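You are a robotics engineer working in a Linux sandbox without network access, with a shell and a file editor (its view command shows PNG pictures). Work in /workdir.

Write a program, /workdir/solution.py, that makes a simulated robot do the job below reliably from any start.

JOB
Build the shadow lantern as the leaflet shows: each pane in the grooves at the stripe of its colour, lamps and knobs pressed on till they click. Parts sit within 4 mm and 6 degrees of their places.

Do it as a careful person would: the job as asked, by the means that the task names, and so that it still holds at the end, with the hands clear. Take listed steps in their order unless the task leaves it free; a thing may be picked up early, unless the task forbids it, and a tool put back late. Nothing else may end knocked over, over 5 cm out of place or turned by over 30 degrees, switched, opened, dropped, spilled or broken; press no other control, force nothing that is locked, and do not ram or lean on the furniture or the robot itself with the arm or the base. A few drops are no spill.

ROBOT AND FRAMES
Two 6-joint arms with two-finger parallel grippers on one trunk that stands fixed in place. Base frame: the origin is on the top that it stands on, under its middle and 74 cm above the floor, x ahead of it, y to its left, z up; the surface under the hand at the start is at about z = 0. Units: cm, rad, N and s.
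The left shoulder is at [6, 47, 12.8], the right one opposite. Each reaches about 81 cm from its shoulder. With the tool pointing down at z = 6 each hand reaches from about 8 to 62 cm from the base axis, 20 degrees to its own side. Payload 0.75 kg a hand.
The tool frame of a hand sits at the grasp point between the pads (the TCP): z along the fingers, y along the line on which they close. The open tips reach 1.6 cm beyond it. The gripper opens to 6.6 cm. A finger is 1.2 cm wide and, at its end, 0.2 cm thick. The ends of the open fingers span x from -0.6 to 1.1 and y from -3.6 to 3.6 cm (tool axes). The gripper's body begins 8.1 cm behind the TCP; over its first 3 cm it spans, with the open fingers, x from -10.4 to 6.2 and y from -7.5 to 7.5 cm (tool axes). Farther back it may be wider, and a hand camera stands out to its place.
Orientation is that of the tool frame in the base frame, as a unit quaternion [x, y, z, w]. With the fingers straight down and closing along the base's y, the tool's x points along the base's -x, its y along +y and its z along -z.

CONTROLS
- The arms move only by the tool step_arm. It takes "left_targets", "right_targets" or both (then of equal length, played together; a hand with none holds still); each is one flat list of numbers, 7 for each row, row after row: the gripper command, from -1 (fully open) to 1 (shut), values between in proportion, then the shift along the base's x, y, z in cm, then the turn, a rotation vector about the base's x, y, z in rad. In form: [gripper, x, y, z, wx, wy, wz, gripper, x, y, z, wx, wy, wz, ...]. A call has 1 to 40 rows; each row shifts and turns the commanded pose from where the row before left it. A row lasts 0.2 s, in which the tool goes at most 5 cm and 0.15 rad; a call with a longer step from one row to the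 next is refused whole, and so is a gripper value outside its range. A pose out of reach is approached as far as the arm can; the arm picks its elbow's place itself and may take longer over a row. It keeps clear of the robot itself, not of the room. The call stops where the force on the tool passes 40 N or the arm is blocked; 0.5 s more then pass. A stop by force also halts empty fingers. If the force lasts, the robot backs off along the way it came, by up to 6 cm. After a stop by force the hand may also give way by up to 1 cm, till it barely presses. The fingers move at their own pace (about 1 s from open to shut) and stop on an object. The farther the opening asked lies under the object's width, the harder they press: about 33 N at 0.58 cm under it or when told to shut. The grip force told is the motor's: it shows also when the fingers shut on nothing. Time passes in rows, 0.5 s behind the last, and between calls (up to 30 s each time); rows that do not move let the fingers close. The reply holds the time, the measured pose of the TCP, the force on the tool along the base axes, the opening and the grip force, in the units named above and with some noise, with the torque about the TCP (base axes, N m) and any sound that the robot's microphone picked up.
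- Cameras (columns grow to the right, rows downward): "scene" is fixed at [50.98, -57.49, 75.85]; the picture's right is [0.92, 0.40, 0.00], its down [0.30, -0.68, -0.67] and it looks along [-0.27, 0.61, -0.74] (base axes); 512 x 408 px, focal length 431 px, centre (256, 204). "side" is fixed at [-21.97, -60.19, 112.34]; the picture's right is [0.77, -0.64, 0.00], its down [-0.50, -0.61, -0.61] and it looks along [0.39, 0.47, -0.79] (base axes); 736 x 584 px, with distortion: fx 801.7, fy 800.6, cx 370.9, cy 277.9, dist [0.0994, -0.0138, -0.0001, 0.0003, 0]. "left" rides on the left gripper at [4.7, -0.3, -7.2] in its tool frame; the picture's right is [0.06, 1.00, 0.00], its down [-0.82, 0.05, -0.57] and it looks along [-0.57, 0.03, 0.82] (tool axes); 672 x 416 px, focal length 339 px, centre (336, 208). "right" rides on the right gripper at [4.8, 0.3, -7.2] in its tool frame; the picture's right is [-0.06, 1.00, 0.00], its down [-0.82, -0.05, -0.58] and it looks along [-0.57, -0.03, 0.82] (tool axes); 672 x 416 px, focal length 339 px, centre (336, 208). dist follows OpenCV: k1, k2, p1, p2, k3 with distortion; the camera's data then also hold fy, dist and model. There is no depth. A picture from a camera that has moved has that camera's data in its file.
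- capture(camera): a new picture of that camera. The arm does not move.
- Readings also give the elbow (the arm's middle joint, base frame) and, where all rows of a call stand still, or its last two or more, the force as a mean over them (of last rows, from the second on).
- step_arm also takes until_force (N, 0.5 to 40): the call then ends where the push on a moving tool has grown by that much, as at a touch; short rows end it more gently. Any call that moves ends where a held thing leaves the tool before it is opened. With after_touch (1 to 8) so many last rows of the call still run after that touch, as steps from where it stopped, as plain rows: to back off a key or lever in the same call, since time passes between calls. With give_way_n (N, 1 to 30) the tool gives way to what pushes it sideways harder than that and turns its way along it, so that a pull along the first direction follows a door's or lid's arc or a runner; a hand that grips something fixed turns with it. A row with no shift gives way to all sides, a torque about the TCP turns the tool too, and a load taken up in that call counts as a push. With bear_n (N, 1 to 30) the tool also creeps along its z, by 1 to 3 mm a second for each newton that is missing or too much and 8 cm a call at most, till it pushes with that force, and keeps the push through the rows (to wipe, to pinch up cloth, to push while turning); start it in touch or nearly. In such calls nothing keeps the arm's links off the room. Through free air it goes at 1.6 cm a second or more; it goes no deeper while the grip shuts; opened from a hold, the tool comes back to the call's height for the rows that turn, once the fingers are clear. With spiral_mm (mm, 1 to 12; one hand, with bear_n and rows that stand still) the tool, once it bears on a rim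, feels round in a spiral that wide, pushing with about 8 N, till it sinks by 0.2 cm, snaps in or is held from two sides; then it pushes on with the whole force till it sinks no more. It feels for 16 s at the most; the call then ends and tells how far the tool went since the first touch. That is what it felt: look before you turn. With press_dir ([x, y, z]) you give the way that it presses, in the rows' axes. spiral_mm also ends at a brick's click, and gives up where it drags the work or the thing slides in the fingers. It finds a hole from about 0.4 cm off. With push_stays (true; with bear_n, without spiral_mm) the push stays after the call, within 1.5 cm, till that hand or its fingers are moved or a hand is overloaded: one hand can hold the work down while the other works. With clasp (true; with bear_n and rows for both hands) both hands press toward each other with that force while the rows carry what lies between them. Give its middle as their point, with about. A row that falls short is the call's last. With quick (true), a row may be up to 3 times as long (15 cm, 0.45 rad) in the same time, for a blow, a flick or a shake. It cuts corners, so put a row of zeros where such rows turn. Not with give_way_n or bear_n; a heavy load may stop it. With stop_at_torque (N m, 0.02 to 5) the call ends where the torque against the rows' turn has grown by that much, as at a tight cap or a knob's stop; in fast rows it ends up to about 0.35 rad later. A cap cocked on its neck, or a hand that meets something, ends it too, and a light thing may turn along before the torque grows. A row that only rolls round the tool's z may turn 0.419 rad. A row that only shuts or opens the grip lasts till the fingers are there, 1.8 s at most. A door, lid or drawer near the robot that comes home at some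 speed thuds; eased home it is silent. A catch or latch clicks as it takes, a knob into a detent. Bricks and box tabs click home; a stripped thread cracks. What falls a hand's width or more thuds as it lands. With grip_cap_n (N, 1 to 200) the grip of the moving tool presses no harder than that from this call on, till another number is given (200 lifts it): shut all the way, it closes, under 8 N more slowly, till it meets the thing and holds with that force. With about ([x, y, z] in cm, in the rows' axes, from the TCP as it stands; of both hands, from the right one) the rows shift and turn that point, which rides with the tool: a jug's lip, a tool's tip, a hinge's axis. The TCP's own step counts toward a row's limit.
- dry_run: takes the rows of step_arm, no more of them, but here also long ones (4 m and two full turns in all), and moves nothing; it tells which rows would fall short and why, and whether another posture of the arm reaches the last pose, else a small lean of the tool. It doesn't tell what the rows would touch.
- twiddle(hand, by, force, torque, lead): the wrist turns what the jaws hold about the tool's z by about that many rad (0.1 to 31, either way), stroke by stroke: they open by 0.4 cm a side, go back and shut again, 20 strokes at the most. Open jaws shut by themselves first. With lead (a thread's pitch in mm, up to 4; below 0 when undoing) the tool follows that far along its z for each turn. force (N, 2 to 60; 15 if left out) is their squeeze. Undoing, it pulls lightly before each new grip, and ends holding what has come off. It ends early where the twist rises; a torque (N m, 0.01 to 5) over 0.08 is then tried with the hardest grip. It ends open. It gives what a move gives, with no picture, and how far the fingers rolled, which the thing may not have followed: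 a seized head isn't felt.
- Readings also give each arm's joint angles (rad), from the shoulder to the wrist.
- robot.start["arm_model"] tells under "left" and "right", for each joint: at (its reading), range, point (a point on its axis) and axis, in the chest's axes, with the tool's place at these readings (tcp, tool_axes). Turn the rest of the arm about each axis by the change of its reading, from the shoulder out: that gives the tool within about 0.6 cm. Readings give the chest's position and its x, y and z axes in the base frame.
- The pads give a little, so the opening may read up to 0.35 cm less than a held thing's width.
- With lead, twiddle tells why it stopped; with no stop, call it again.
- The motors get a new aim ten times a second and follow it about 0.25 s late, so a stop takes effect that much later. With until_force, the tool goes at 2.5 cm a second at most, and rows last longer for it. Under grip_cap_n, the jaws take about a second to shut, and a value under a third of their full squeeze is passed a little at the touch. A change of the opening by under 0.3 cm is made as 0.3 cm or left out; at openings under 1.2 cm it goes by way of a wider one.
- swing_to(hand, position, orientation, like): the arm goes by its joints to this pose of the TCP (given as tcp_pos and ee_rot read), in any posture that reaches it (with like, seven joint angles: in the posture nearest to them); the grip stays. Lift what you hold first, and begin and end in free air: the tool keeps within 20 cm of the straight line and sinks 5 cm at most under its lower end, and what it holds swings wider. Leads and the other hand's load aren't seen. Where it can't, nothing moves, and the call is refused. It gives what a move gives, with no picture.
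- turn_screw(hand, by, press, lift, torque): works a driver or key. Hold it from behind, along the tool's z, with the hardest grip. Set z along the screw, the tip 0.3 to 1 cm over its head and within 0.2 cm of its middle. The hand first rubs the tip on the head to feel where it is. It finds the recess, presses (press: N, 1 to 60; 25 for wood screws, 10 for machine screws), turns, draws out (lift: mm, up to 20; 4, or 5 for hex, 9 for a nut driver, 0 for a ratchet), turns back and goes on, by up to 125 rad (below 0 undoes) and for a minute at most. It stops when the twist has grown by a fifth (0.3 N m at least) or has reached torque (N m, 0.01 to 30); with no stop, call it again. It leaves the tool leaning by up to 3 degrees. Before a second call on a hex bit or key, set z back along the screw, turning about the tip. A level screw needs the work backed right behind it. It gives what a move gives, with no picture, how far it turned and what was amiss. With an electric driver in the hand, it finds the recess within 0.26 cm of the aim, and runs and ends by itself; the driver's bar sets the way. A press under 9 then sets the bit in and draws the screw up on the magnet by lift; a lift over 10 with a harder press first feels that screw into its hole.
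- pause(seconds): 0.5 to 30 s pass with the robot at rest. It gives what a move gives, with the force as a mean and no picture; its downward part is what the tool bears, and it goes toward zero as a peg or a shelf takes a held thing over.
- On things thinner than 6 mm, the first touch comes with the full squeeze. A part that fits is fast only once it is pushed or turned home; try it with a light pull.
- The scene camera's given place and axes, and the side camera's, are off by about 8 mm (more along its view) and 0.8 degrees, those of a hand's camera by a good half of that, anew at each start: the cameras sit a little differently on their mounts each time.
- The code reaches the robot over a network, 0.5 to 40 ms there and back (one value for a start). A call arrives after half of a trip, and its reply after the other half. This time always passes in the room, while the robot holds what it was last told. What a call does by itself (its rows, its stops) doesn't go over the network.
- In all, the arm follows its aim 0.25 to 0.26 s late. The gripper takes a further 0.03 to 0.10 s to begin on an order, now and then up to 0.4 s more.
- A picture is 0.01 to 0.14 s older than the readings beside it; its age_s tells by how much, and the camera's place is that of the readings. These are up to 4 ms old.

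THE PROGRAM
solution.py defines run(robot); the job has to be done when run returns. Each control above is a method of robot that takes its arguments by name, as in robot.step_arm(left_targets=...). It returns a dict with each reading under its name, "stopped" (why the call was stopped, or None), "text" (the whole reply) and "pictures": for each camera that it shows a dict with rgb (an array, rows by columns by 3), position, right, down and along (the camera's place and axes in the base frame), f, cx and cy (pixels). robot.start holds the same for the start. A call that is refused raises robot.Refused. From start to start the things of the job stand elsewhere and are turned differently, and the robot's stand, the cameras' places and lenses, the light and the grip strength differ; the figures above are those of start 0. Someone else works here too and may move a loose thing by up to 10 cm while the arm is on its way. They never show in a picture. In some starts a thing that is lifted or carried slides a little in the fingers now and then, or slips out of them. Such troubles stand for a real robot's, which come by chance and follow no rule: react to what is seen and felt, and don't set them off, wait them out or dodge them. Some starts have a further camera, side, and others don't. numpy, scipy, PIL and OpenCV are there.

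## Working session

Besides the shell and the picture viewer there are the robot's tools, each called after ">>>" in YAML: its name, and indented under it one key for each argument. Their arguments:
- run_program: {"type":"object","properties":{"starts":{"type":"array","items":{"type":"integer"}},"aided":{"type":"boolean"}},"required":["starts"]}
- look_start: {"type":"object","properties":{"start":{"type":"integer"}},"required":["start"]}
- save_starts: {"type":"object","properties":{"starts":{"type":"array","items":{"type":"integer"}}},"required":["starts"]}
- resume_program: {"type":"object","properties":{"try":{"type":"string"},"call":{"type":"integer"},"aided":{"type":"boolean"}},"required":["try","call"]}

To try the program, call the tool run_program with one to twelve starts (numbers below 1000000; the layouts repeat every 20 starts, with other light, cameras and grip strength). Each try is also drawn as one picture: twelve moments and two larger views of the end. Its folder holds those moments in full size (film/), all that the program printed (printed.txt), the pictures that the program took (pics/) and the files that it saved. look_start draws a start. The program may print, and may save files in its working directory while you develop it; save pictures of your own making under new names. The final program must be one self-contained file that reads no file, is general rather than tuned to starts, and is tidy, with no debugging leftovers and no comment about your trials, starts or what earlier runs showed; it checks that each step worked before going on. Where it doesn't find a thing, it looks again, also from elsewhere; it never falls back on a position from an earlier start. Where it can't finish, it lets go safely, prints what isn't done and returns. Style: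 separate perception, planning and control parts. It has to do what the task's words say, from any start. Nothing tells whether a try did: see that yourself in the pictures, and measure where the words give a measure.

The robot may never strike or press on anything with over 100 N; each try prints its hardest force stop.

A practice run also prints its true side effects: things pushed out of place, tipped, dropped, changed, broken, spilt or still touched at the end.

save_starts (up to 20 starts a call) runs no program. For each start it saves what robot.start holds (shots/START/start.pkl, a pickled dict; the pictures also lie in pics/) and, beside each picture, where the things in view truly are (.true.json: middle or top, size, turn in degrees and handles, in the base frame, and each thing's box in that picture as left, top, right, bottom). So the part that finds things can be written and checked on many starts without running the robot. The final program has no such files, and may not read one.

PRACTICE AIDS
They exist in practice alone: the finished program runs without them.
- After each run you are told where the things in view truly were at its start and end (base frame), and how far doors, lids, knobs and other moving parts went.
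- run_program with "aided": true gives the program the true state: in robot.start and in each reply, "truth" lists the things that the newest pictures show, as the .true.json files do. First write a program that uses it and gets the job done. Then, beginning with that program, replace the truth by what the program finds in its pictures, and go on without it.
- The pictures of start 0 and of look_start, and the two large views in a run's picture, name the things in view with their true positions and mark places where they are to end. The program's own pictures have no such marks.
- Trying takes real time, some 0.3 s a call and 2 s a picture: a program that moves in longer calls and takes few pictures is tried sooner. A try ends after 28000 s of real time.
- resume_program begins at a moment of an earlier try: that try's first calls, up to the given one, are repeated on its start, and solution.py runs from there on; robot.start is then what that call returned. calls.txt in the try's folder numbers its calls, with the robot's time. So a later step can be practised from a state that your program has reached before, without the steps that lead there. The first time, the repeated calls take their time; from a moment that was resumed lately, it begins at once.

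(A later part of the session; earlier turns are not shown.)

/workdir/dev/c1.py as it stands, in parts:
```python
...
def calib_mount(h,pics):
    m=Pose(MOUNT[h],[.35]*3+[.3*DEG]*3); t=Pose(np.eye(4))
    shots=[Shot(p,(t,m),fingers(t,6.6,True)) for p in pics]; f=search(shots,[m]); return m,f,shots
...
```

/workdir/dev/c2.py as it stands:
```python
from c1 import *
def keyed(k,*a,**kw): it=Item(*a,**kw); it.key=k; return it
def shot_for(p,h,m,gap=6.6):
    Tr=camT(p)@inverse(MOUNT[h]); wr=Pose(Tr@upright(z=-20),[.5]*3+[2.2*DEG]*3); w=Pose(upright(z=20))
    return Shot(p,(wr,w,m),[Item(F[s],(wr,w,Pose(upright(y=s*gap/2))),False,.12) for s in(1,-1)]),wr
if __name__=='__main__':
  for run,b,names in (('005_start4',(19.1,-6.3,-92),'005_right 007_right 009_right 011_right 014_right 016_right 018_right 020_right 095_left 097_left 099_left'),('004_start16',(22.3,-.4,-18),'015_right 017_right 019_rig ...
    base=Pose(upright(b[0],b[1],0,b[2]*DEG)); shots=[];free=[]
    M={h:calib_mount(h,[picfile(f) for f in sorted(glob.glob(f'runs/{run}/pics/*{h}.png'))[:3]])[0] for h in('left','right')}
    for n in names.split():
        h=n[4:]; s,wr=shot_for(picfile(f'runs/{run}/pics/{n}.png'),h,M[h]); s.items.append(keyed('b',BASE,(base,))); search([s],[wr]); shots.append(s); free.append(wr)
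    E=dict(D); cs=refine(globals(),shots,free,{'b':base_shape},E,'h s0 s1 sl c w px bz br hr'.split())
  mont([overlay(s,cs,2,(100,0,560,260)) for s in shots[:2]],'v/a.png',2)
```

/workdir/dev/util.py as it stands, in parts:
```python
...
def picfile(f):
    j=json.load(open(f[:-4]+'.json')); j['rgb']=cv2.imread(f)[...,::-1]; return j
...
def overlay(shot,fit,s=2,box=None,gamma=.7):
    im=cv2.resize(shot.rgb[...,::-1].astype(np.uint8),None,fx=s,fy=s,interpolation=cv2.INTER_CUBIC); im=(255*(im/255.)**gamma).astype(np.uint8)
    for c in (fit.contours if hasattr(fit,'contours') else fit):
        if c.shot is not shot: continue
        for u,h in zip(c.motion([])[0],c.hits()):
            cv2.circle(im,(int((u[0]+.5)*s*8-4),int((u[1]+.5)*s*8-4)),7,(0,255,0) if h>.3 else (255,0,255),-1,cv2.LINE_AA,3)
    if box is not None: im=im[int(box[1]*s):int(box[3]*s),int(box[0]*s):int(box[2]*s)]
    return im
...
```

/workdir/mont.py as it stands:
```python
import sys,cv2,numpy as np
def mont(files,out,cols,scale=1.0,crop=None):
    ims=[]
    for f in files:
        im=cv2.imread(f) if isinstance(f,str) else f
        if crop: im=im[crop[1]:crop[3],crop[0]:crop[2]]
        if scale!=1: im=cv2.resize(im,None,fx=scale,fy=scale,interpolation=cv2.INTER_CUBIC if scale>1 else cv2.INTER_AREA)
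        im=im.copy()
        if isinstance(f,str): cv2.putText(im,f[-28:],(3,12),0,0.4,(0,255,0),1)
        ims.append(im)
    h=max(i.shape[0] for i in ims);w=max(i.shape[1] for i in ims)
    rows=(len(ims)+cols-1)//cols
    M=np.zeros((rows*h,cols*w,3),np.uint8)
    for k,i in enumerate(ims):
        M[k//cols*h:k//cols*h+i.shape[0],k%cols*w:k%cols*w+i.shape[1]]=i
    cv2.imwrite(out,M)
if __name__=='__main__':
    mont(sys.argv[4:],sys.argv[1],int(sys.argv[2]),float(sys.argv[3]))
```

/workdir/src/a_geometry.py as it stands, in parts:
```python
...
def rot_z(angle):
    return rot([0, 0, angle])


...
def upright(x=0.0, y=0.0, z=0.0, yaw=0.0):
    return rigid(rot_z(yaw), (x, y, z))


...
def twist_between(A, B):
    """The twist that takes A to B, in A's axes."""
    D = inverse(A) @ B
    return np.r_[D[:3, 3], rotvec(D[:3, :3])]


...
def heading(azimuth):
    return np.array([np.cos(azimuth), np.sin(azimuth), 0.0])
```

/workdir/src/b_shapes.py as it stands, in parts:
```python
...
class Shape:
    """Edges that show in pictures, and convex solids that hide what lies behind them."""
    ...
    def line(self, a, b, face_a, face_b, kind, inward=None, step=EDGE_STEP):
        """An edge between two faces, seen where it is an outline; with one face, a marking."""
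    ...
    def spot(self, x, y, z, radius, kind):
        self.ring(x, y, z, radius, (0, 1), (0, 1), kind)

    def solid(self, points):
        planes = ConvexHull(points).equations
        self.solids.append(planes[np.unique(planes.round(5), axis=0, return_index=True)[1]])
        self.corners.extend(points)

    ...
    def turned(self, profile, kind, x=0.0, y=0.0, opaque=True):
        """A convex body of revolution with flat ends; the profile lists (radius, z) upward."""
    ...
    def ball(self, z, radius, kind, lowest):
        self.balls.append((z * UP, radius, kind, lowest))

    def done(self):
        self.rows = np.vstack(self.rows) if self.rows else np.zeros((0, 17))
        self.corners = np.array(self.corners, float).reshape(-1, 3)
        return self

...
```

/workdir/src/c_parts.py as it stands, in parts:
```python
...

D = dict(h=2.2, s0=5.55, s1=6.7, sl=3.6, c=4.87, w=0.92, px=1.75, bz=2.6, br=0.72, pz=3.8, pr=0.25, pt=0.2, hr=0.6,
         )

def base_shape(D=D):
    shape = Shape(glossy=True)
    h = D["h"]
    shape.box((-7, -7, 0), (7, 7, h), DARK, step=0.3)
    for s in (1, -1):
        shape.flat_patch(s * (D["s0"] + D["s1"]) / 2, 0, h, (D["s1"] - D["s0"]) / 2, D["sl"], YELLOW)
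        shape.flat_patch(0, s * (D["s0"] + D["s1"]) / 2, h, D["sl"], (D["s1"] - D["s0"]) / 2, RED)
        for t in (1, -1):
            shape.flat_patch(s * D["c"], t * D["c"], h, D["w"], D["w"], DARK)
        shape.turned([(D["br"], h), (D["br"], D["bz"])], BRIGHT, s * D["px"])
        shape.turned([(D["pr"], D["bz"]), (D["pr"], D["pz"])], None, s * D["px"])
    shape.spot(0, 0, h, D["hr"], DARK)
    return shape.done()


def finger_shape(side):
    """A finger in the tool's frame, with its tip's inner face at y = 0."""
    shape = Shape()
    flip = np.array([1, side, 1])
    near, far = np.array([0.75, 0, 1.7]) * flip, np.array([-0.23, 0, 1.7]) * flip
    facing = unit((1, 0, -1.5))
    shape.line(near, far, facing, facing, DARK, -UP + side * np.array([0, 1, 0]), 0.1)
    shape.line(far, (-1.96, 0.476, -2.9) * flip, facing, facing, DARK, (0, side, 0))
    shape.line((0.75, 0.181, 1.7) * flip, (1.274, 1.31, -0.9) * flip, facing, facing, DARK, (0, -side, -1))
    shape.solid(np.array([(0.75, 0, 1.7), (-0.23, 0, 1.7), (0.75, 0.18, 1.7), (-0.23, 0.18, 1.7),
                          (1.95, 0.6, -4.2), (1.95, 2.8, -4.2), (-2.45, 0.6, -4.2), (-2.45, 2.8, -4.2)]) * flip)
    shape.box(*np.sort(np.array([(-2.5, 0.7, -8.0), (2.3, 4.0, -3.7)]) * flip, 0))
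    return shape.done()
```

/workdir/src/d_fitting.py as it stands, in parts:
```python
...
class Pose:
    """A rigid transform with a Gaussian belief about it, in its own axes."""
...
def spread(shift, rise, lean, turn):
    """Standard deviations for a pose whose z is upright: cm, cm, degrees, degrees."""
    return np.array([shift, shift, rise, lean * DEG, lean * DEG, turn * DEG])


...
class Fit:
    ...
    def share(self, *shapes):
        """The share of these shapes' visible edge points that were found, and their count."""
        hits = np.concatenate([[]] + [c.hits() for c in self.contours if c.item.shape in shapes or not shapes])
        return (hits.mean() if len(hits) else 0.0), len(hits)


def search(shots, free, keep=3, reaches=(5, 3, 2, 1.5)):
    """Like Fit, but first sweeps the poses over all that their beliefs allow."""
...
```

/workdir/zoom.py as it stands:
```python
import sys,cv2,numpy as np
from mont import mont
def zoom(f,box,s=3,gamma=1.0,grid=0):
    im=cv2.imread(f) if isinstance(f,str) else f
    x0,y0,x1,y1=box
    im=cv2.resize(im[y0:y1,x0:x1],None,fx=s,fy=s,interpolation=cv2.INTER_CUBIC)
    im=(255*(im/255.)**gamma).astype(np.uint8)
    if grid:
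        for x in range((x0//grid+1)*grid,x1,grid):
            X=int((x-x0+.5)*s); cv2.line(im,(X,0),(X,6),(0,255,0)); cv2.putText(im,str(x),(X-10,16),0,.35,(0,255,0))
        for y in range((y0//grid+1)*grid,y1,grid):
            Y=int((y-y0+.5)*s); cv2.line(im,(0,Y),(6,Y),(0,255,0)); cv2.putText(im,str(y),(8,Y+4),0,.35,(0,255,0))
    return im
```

View /workdir/v/a.png

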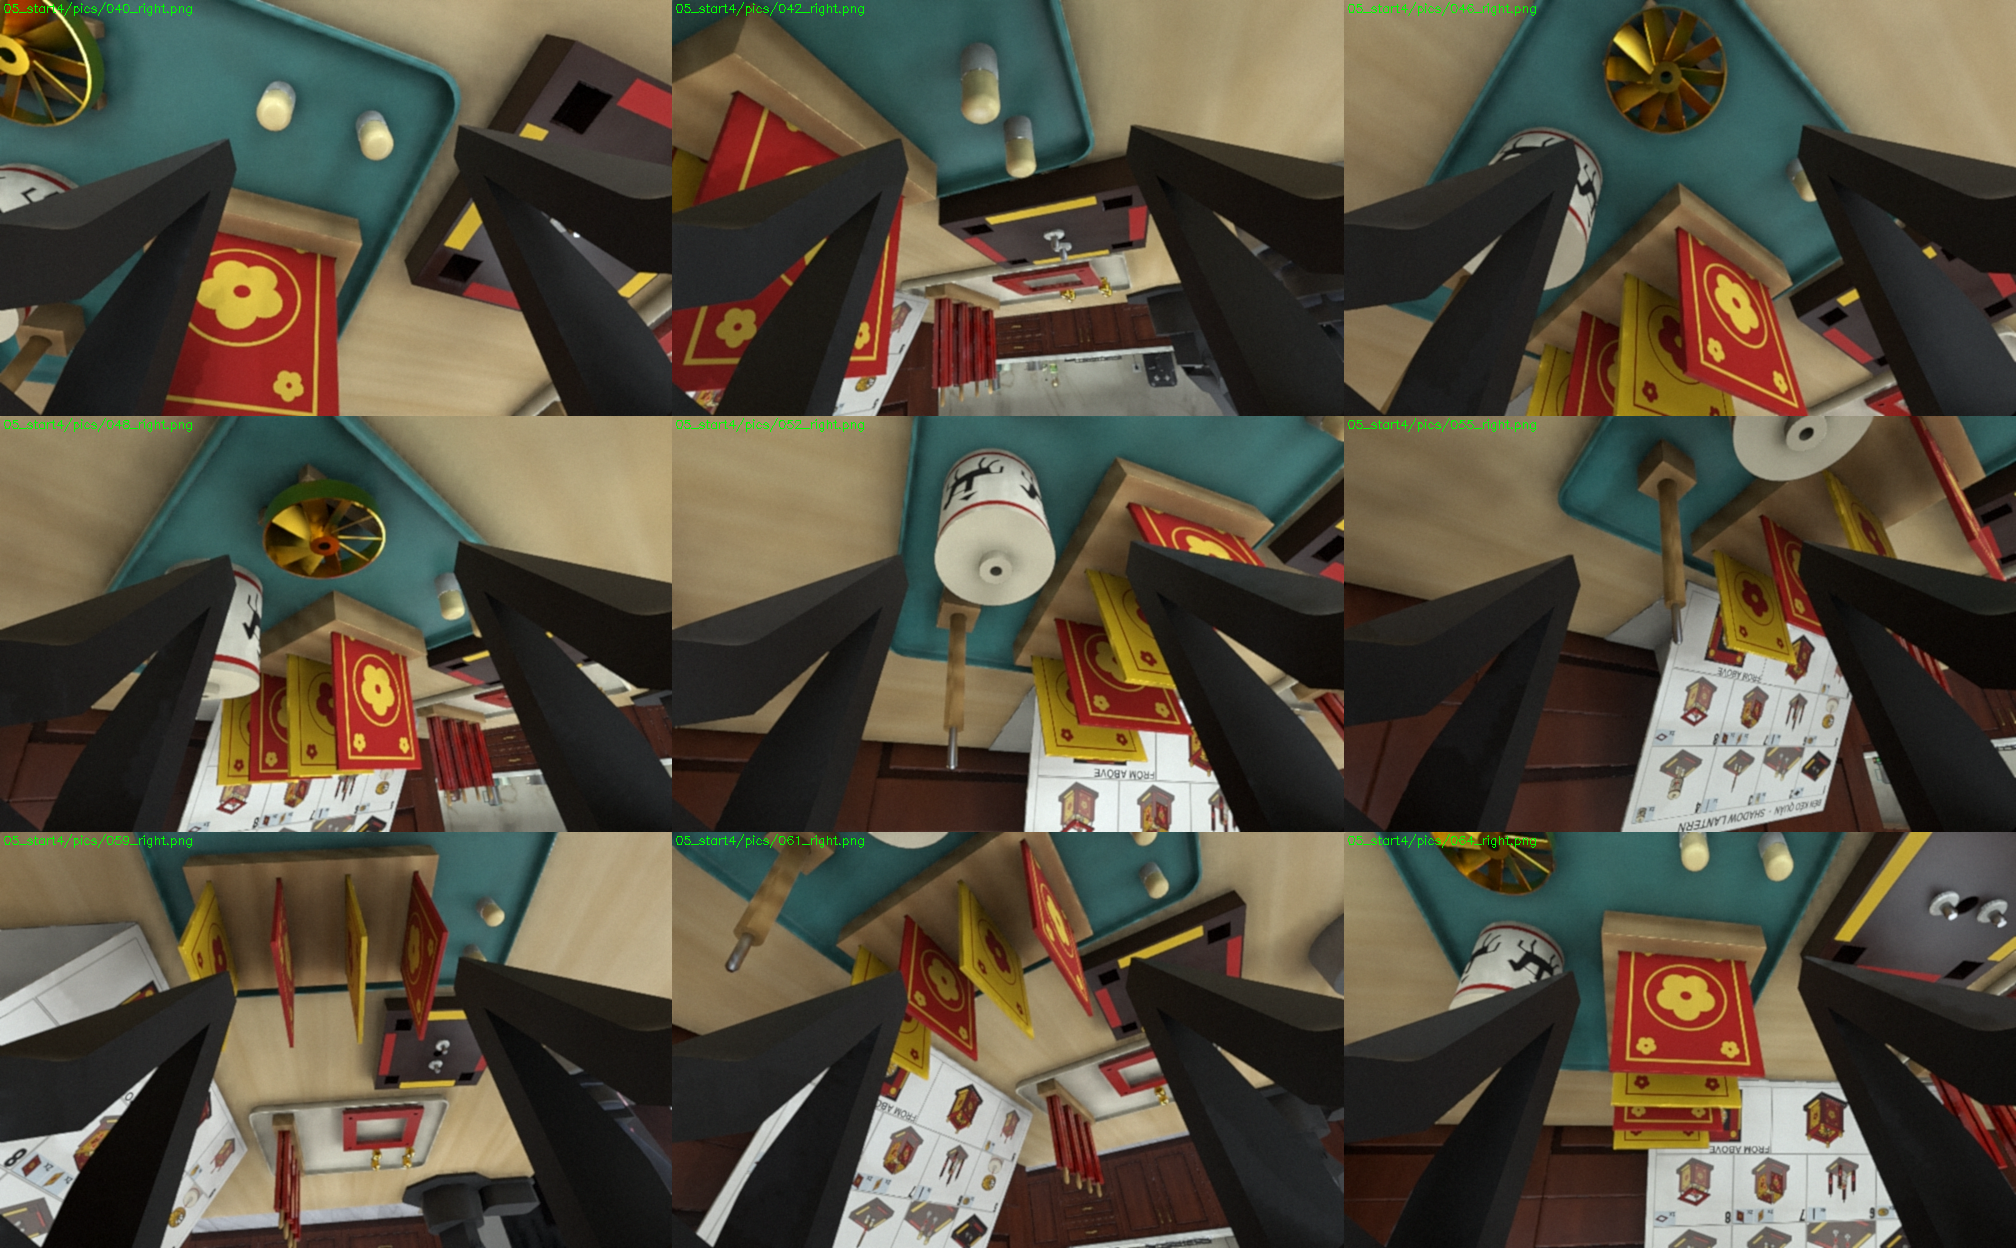

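View /workdir/v/b.png

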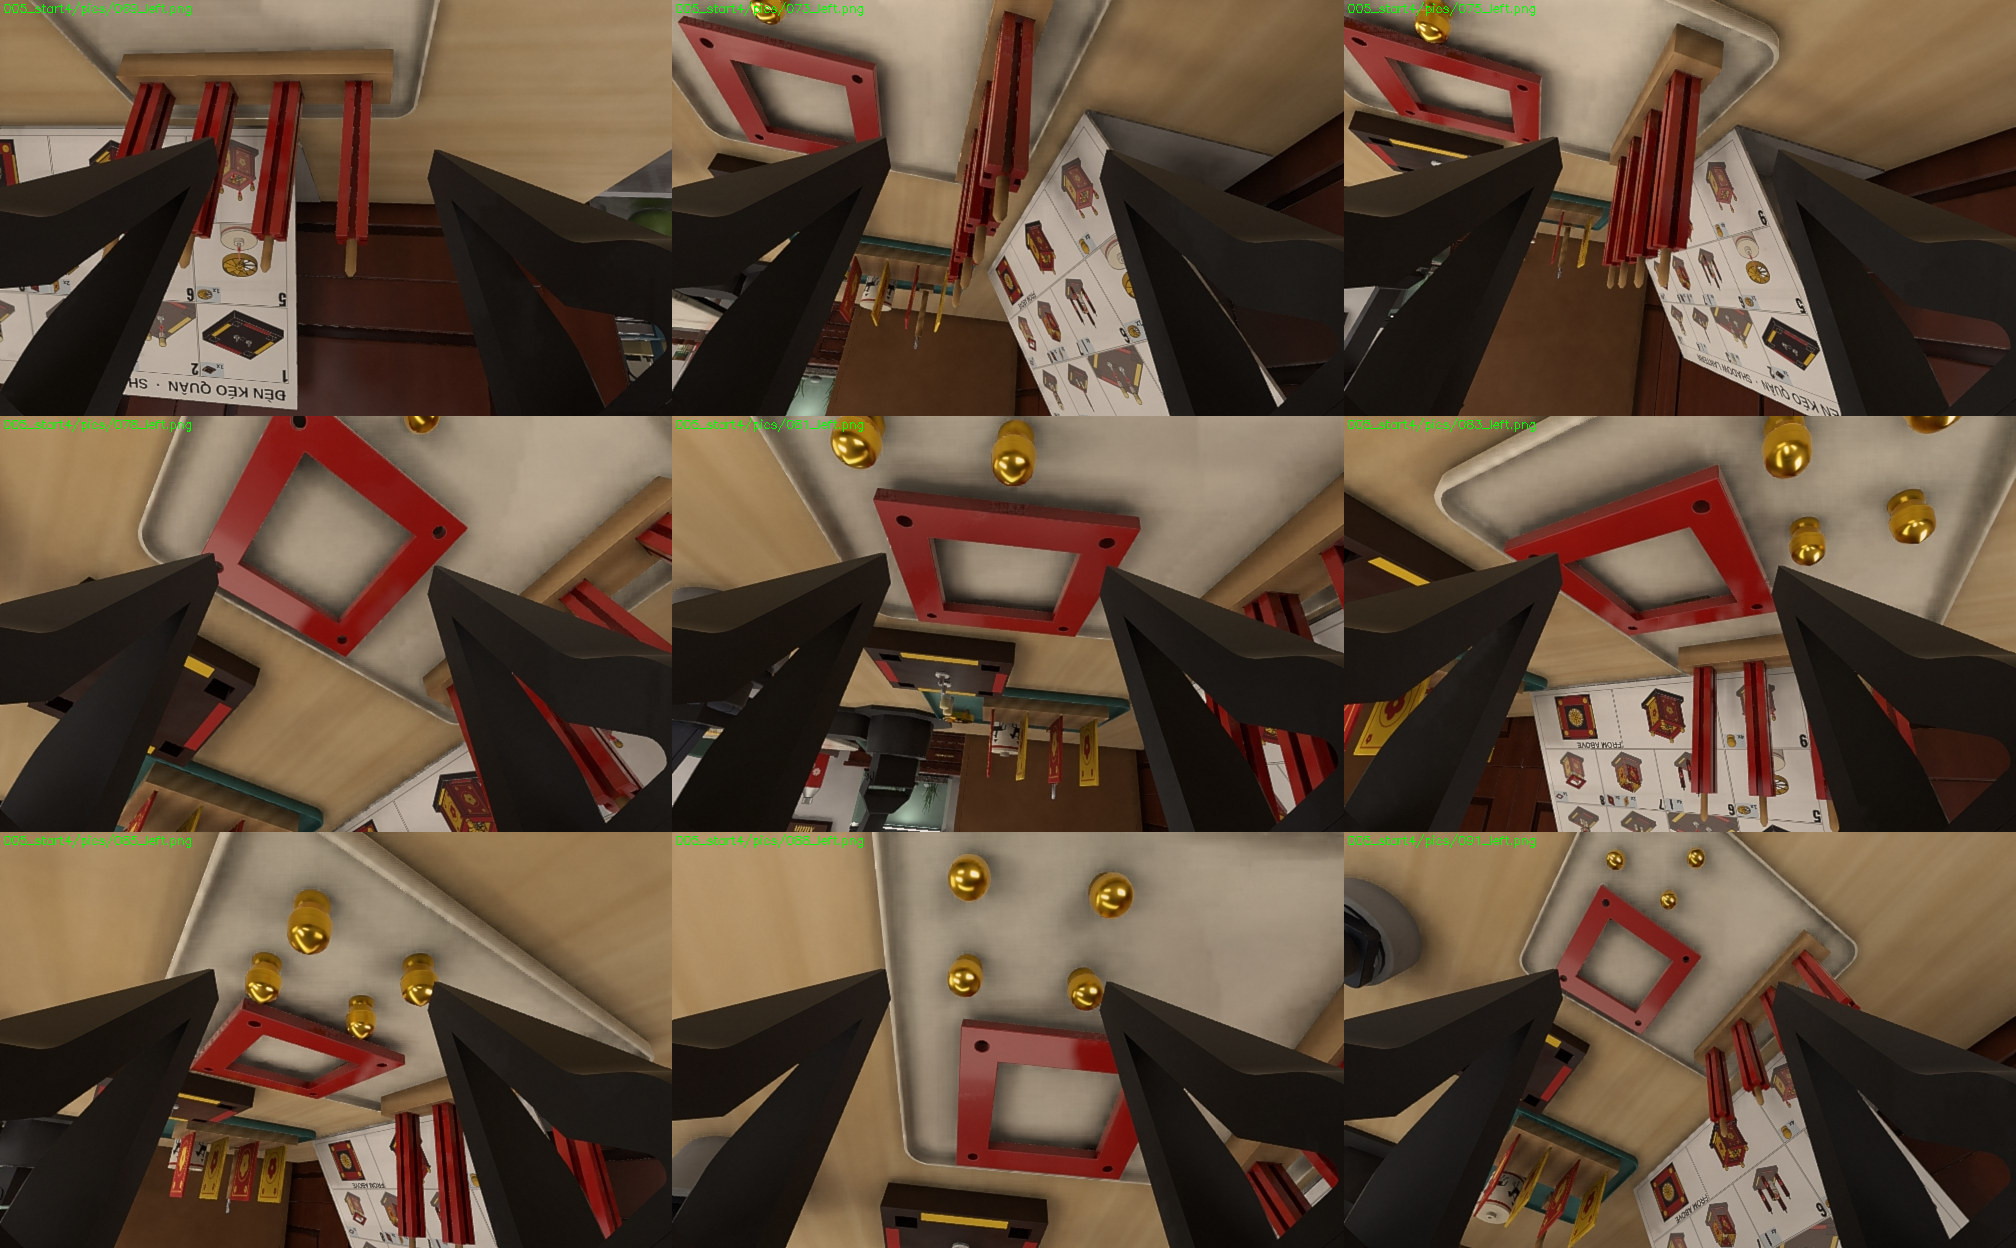

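```bash
cd /workdir && python3 - <<'E'
import sys; sys.path[:0]=['dev']
from util import *
R='runs/005_start4/pics/'
ims=[zoom(R+'042_right.png',(260,30,400,190),4,.7,20),zoom(R+'048_right.png',(255,30,395,190),4,.7,20),zoom(R+'052_right.png',(250,30,390,190),4,.7,20),
zoom(R+'069_left.png',(280,130,420,290),4,.6,20),zoom(R+'073_left.png',(260,90,400,250),4,.6,20),zoom(R+'085_left.png',(230,40,370,200),4,.7,20)]
mont(ims,'v/a.png',3)
E
python3 - <<'E'
import pickle
L=pickle.load(open('/workdir/runs/005_start4/log.pkl','rb'))
seen={}
for tag,r,c in L:
    for t in r.get('truth') or []:
        seen[(t['name'],tuple(t['centre']))]=t
for k,t in sorted(seen.items()): print(k,t['size'],t['yaw'],t['tilt'])
E
```

```text
('bamboo spindle', (37.0, -34.5, 7.2)) [1.2, 1.2, 12.9] -90.0 0
('gold knob', (18.5, 26.0, 1.7)) [1.7, 1.7, 2.5] -90.0 0
('lantern base', (19.1, -6.3, 1.9)) [14.0, 14.0, 3.8] -92.0 0
('lantern post', (39.5, 10.0, 8.2)) [1.8, 1.8, 14.9] -90.0 0
('lantern post', (39.5, 15.0, 8.2)) [1.8, 1.8, 14.9] -90.0 0
('lantern post', (39.5, 20.0, 8.2)) [1.8, 1.8, 14.9] -90.0 0
('lantern post', (39.5, 25.0, 8.2)) [1.8, 1.8, 14.9] -90.0 0
('lantern top frame', (24.5, 12.8, 1.6)) [12.2, 12.2, 0.8] -90.0 0
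('little lamp', (18.0, -23.5, 1.8)) [1.4, 1.4, 2.8] -90.0 0
('little lamp', (18.0, -19.0, 1.8)) [1.4, 1.4, 2.8] -90.0 0
('picture drum', (28.0, -34.5, 3.9)) [5.8, 5.8, 7.0] -90.0 0
('red lantern pane', (24.9, -23.0, 6.1)) [8.7, 0.3, 10.7] -90.0 1
('red lantern pane', (25.1, -23.0, 6.1)) [8.7, 0.3, 10.7] -90.0 2
('red lantern pane', (34.9, -23.0, 6.1)) [8.7, 0.3, 10.7] -90.0 1
('vane wheel', (19.0, -33.5, 1.7)) [5.6, 5.3, 1.0] -90.0 0
('yellow lantern pane', (29.9, -23.0, 6.1)) [8.7, 0.3, 10.7] -90.0 1
('yellow lantern pane', (39.9, -23.0, 6.1)) [8.7, 0.3, 10.7] -90.0 1
```

View /workdir/v/a.png

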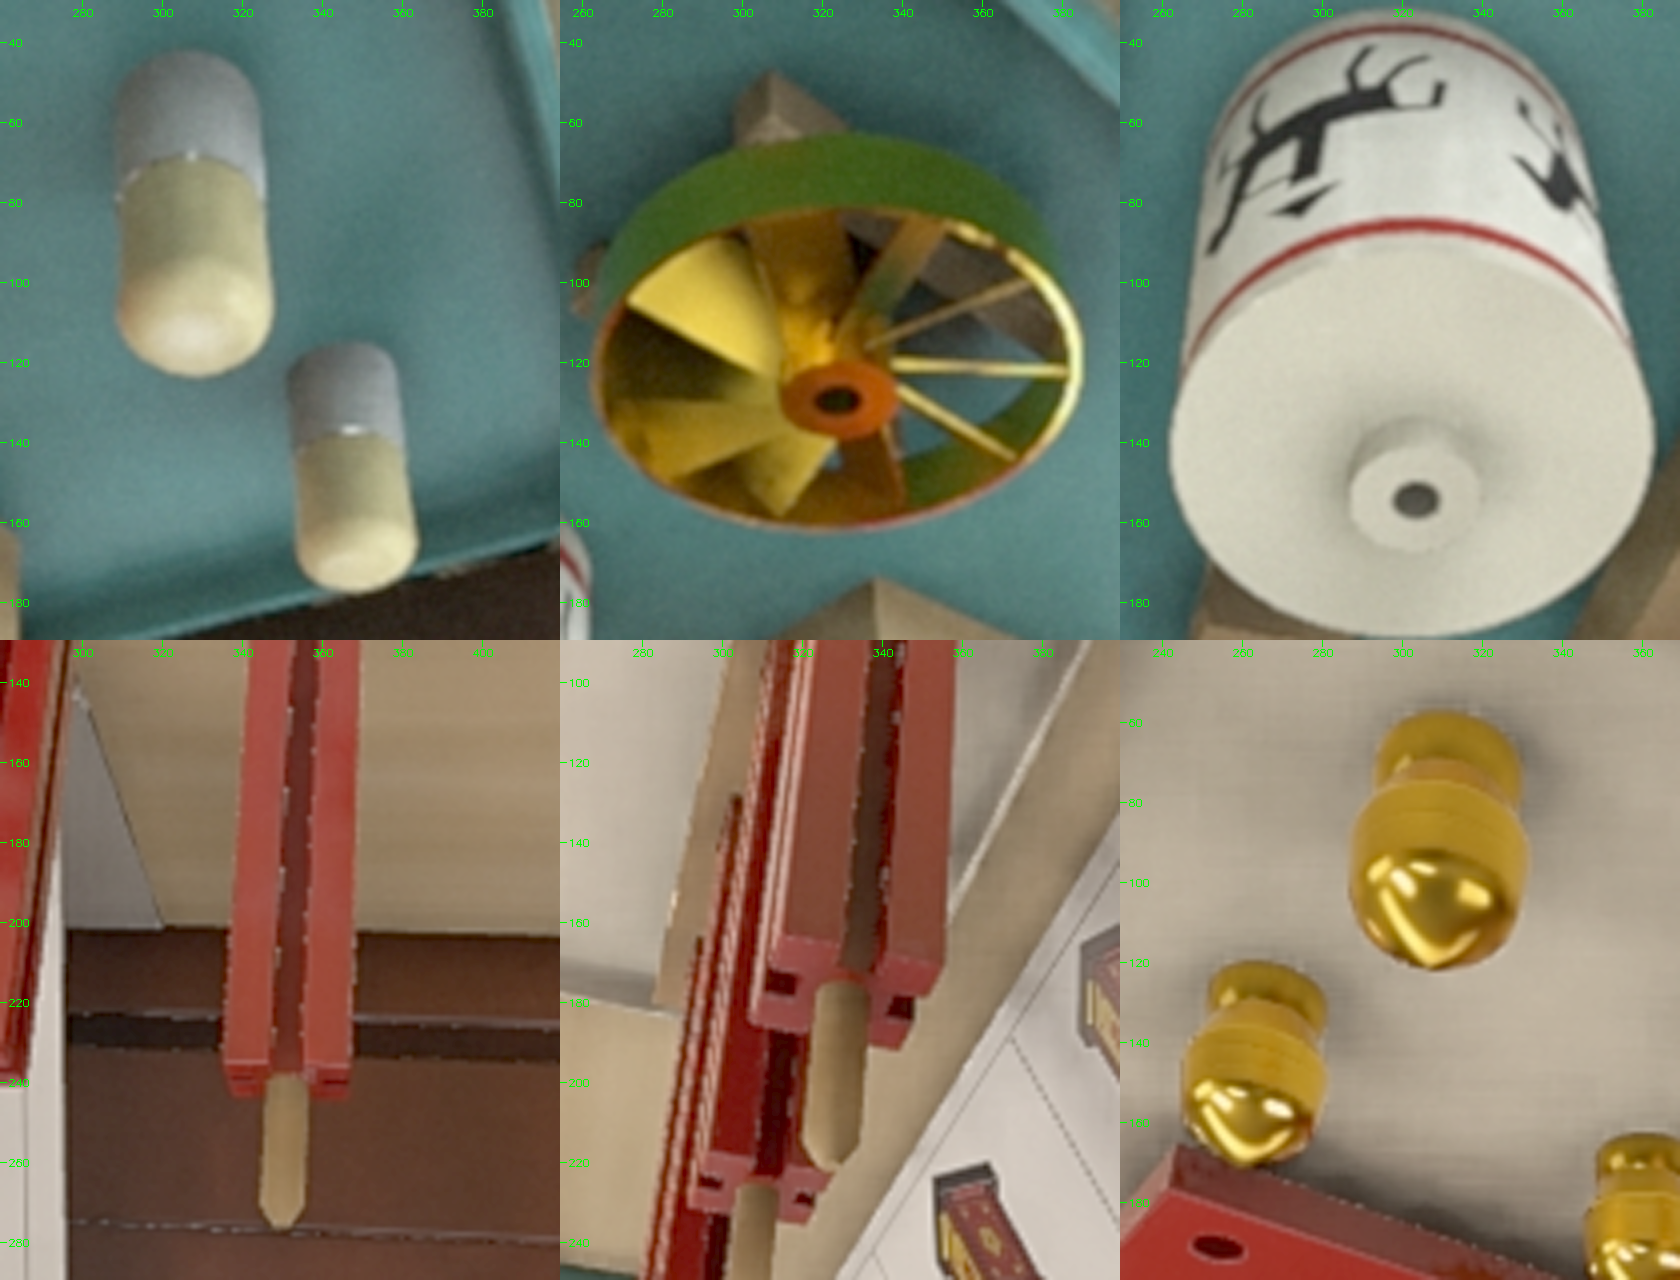

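```bash
cd /workdir && python3 - <<'E'
s=open('src/c_parts.py').read()
a=s.index('D = dict('); b=s.index('def base_shape')
s=s[:a]+'''D = dict(h=2.2, s0=5.6, s1=6.76, sl=3.65, c=4.925, w=0.925, px=1.76, bz=2.6, br=0.73, pz=3.8, pr=0.25, pt=0.2, hr=0.6,
         lr=0.7, lz=1.25, lb=0.67, lz2=2.45, lr3=0.4, lz3=2.8,
         wr=2.75, wh=1.0, wb=0.68, wo=0.25, whh=1.0,
         dr=2.9, dh=6.2, db=0.7, dt=7.0, do=0.25, d1=0.4, d2=5.8,
         sr=0.5, sz=10.4, sp=0.2, st=12.9,
         ow=0.9, oz=12.7, og=0.22, op=0.28, opz=14.4, ot=14.9, otr=0.1,
         aw=4.35, ah=10.7, at=0.12, ai=3.6, a1=0.7, a2=10.0,
         fw=6.1, fi=3.5, fh=0.8, fr=0.4, fc=4.925,
         kr=0.75, kz=0.5, kb=0.85, kc=1.55,
         rx=10.0, ry=5.1, rz=2.2, qx=1.6, qy=9.3, qz=2.2, bw=1.4, bh=2.2,
         tx0=-15.0, tx1=15.0, ty0=-12.5, ty1=12.5, tz=1.2,
         )


'''+s[b:]
a=s.index('def finger_shape')
s=s[:a]+'''def lamp_shape(D=D):
    shape = Shape()
    shape.turned([(D["lr"], 0), (D["lr"], D["lz"])], ANY)
    shape.turned([(D["lb"], D["lz"]), (D["lb"], D["lz2"]), (D["lr3"], D["lz3"])], BRIGHT)
    return shape.done()


def wheel_shape(D=D):
    shape = Shape()
    shape.turned([(D["wr"], 0), (D["wr"], D["wh"])], YELLOW)
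    shape.spot(0, 0, D["wh"], D["wb"], ANY)
    shape.spot(0, 0, D["wh"], D["wo"], DARK)
    return shape.done()


def drum_shape(D=D):
    shape = Shape()
    shape.turned([(D["dr"], 0), (D["dr"], D["dh"])], BRIGHT)
    shape.turned([(D["db"], D["dh"]), (D["db"], D["dt"])], ANY)
    shape.spot(0, 0, D["dt"], D["do"], DARK)
    return shape.done()


def spindle_shape(D=D):
    shape = Shape()
    shape.turned([(D["sr"], 0), (D["sr"], D["sz"])], ANY)
    shape.turned([(D["sp"], D["sz"]), (D["sp"], D["st"])], ANY)
    return shape.done()


def post_shape(D=D):
    shape = Shape(glossy=True)
    w = D["ow"]
    shape.box((-w, -w, 0), (w, w, D["oz"]), RED)
    for k, side in itertools.product(range(4), (1, -1)):
        out, across = heading(k * np.pi / 2), side * heading((k + 1) * np.pi / 2)
        foot = w * out + D["og"] * across
        shape.line(foot + 0.5 * UP, foot + D["oz"] * UP, out - 0.0 * across, out - 0.0 * across, BRIGHT, across, 0.4)
    shape.turned([(D["op"], D["oz"]), (D["op"], D["opz"]), (D["otr"], D["ot"])], ANY)
    return shape.done()


def pane_shape(kind, D=D):
    shape = Shape()
    shape.box((-D["at"], -D["aw"], 0), (D["at"], D["aw"], D["ah"]), kind)
    return shape.done()


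def frame_shape(D=D):
    shape = Shape(glossy=True)
    w, i, h = D["fw"], D["fi"], D["fh"]
    shape.box((-w, -w, 0), (w, w, h), RED, opaque=False)
    for k in range(4):
        R = rot_z(k * np.pi / 2)
        out = R[:, 0]
        shape.solid([R @ p for p in itertools.product((i, w), (-w, w), (0, h))])
        shape.line(R @ (i, -i, h), R @ (i, i, h), UP, -out, RED)
        shape.line(R @ (i, -i, 0), R @ (i, i, 0), -UP, -out, RED)
        shape.spot(*R @ (D["fc"], D["fc"], h), D["fr"], DARK)
    return shape.done()


def knob_shape(D=D):
    shape = Shape()
    shape.turned([(D["kr"], 0), (D["kr"], D["kz"])], YELLOW)
    shape.turned([(0.6, 0.5), (0.8, 1.2), (0.8, 1.9), (0.3, 2.4)], None)
    shape.ball(D["kc"], D["kb"], YELLOW, 0.9)
    return shape.done()


def block_shape(x, y, z):
    shape = Shape()
    shape.box((-x, -y, 0.4), (x, y, z), ANY, step=0.4)
    return shape.done()


'''+s[a:]
open('src/c_parts.py','w').write(s)
E
cat > dev/m1.py <<'E'
from c2 import *
BU={'base':base_shape,'lamp':lamp_shape,'wheel':wheel_shape,'drum':drum_shape,'spindle':spindle_shape,'post':post_shape,'red':lambda D:pane_shape(RED,D),'yellow':lambda D:pane_shape(YELLOW,D),'frame':frame_shape,'knob':knob_shape,
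'rack':lambda D:block_shape(D['rx'],D['ry'],D['rz']),'qrack':lambda D:block_shape(D['qx'],D['qy'],D['qz']),'block':lambda D:block_shape(D['bw'],D['bw'],D['bh'])}
def world(E):
    S={k:b(E) for k,b in BU.items()}; W=[]; free=[]
    def add(k,x,y,z,yaw=0,sp=None):
        p=Pose(upright(x,y,z,yaw*DEG),sp if sp is not None else (0,)*6); W.append(keyed(k,S[k],(p,)))
        if sp is not None: free.append(p)
    add('base',19.1,-6.3,0,-92,spread(.04,0,0,.4))
    add('lamp',18,-19,.4);add('lamp',18,-23.5,.4);add('wheel',19,-33.5,1.2);add('drum',28,-34.5,.4);add('spindle',37,-34.5,.7,0,spread(.02,0,.3,0))
    for y in(10,15,20,25): add('post',39.5,y,.7,0,spread(.02,0,.3,.3))
    for x,k in zip((25,30,35,40),('red','yellow')*2): add(k,x,-23,.7,0,[.05,.03,0,0,1.5*DEG,.003])
    add('frame',24.5,12.8,1.2); add('knob',18.5,26,.4)
    for x,y in((23,26),(18.5,21.5),(23,21.5)): add('knob',x,y,.4,0,spread(.5,0,0,0))
    add('rack',32.5,-23,0);add('qrack',39.5,17.5,0);add('block',37,-34.5,0)
    return W,free
if __name__=='__main__':
    run='005_start4'; E=dict(D); W,wf=world(E)
    M={h:calib_mount(h,[picfile(f) for f in sorted(glob.glob(f'runs/{run}/pics/*{h}.png'))[:3]])[0] for h in('left','right')}
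    shots=[];free=[];ims=[]
    for n in '040_right 042_right 046_right 048_right 052_right 055_right 059_right 061_right 064_right 069_left 073_left 075_left 078_left 081_left 083_left 085_left 088_left 091_left'.split():
        h=n[4:]; s,wr=shot_for(picfile(f'runs/{run}/pics/{n}.png'),h,M[h]); s.items+=W; f=search([s],[wr]); shots.append(s); free.append(wr); print(n,f.share(),twist_between(wr.mean,wr.T)); ims.append(overlay(s,f,1))
    pickle.dump([w.T for w in free],open('dev/m1.pkl','wb'))
    mont(ims[:9],'v/a.png',3);mont(ims[9:],'v/b.png',3)
E
python3 dev/m1.py
```

```text
040_right (np.float64(0.8437925670482591), 499) [-0.204 -0.266 -0.251 -0.015  0.025 -0.024]
042_right (np.float64(0.698537494319321), 1276) [ 0.257 -0.499  0.26  -0.017 -0.013 -0.008]
046_right (np.float64(0.695441289632069), 625) [ 0.138 -0.569 -0.204 -0.043 -0.    -0.023]
048_right (np.float64(0.6573332159913245), 1139) [-0.111 -0.381 -0.228 -0.028  0.008 -0.012]
052_right (np.float64(0.6154540077392517), 627) [ 0.651 -0.449  0.015 -0.032 -0.011 -0.017]
055_right (np.float64(0.5841831514805356), 533) [ 1.025 -0.131 -0.687 -0.002 -0.041 -0.024]
059_right (np.float64(0.6423039796133682), 898) [ 1.06   0.005 -1.152 -0.008 -0.031 -0.037]
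061_right (np.float64(0.5064849821669944), 1233) [ 0.774  0.197 -0.876 -0.013 -0.022 -0.021]
064_right (np.float64(0.7697507479967064), 736) [-0.079 -0.364 -0.119  0.002  0.029 -0.023]
069_left (np.float64(0.9009555727936501), 645) [-0.006  0.067 -0.017 -0.007  0.006 -0.043]
073_left (np.float64(0.7436898977826839), 751) [-0.079  0.253 -0.215  0.015  0.008 -0.039]
075_left (np.float64(0.5009939338411666), 1128) [-0.27  -0.479  0.064  0.007  0.008 -0.035]
078_left (np.float64(0.5481998971611594), 629) [ 0.485 -0.513  0.154 -0.016 -0.006 -0.038]
081_left (np.float64(0.6631142485568128), 998) [-0.346  0.25  -0.134  0.012  0.018 -0.035]
083_left (np.float64(0.6490564663638648), 891) [ 0.124 -0.077  0.184 -0.016 -0.002 -0.03 ]
085_left (np.float64(0.7659691937683994), 1083) [-0.271  0.023 -0.164 -0.004  0.018 -0.031]
088_left (np.float64(0.5583012782480139), 649) [-0.189  0.149 -0.087  0.008  0.015 -0.037]
091_left (np.float64(0.7509904886786862), 947) [-0.333  0.079 -0.02   0.006  0.013 -0.036]
```

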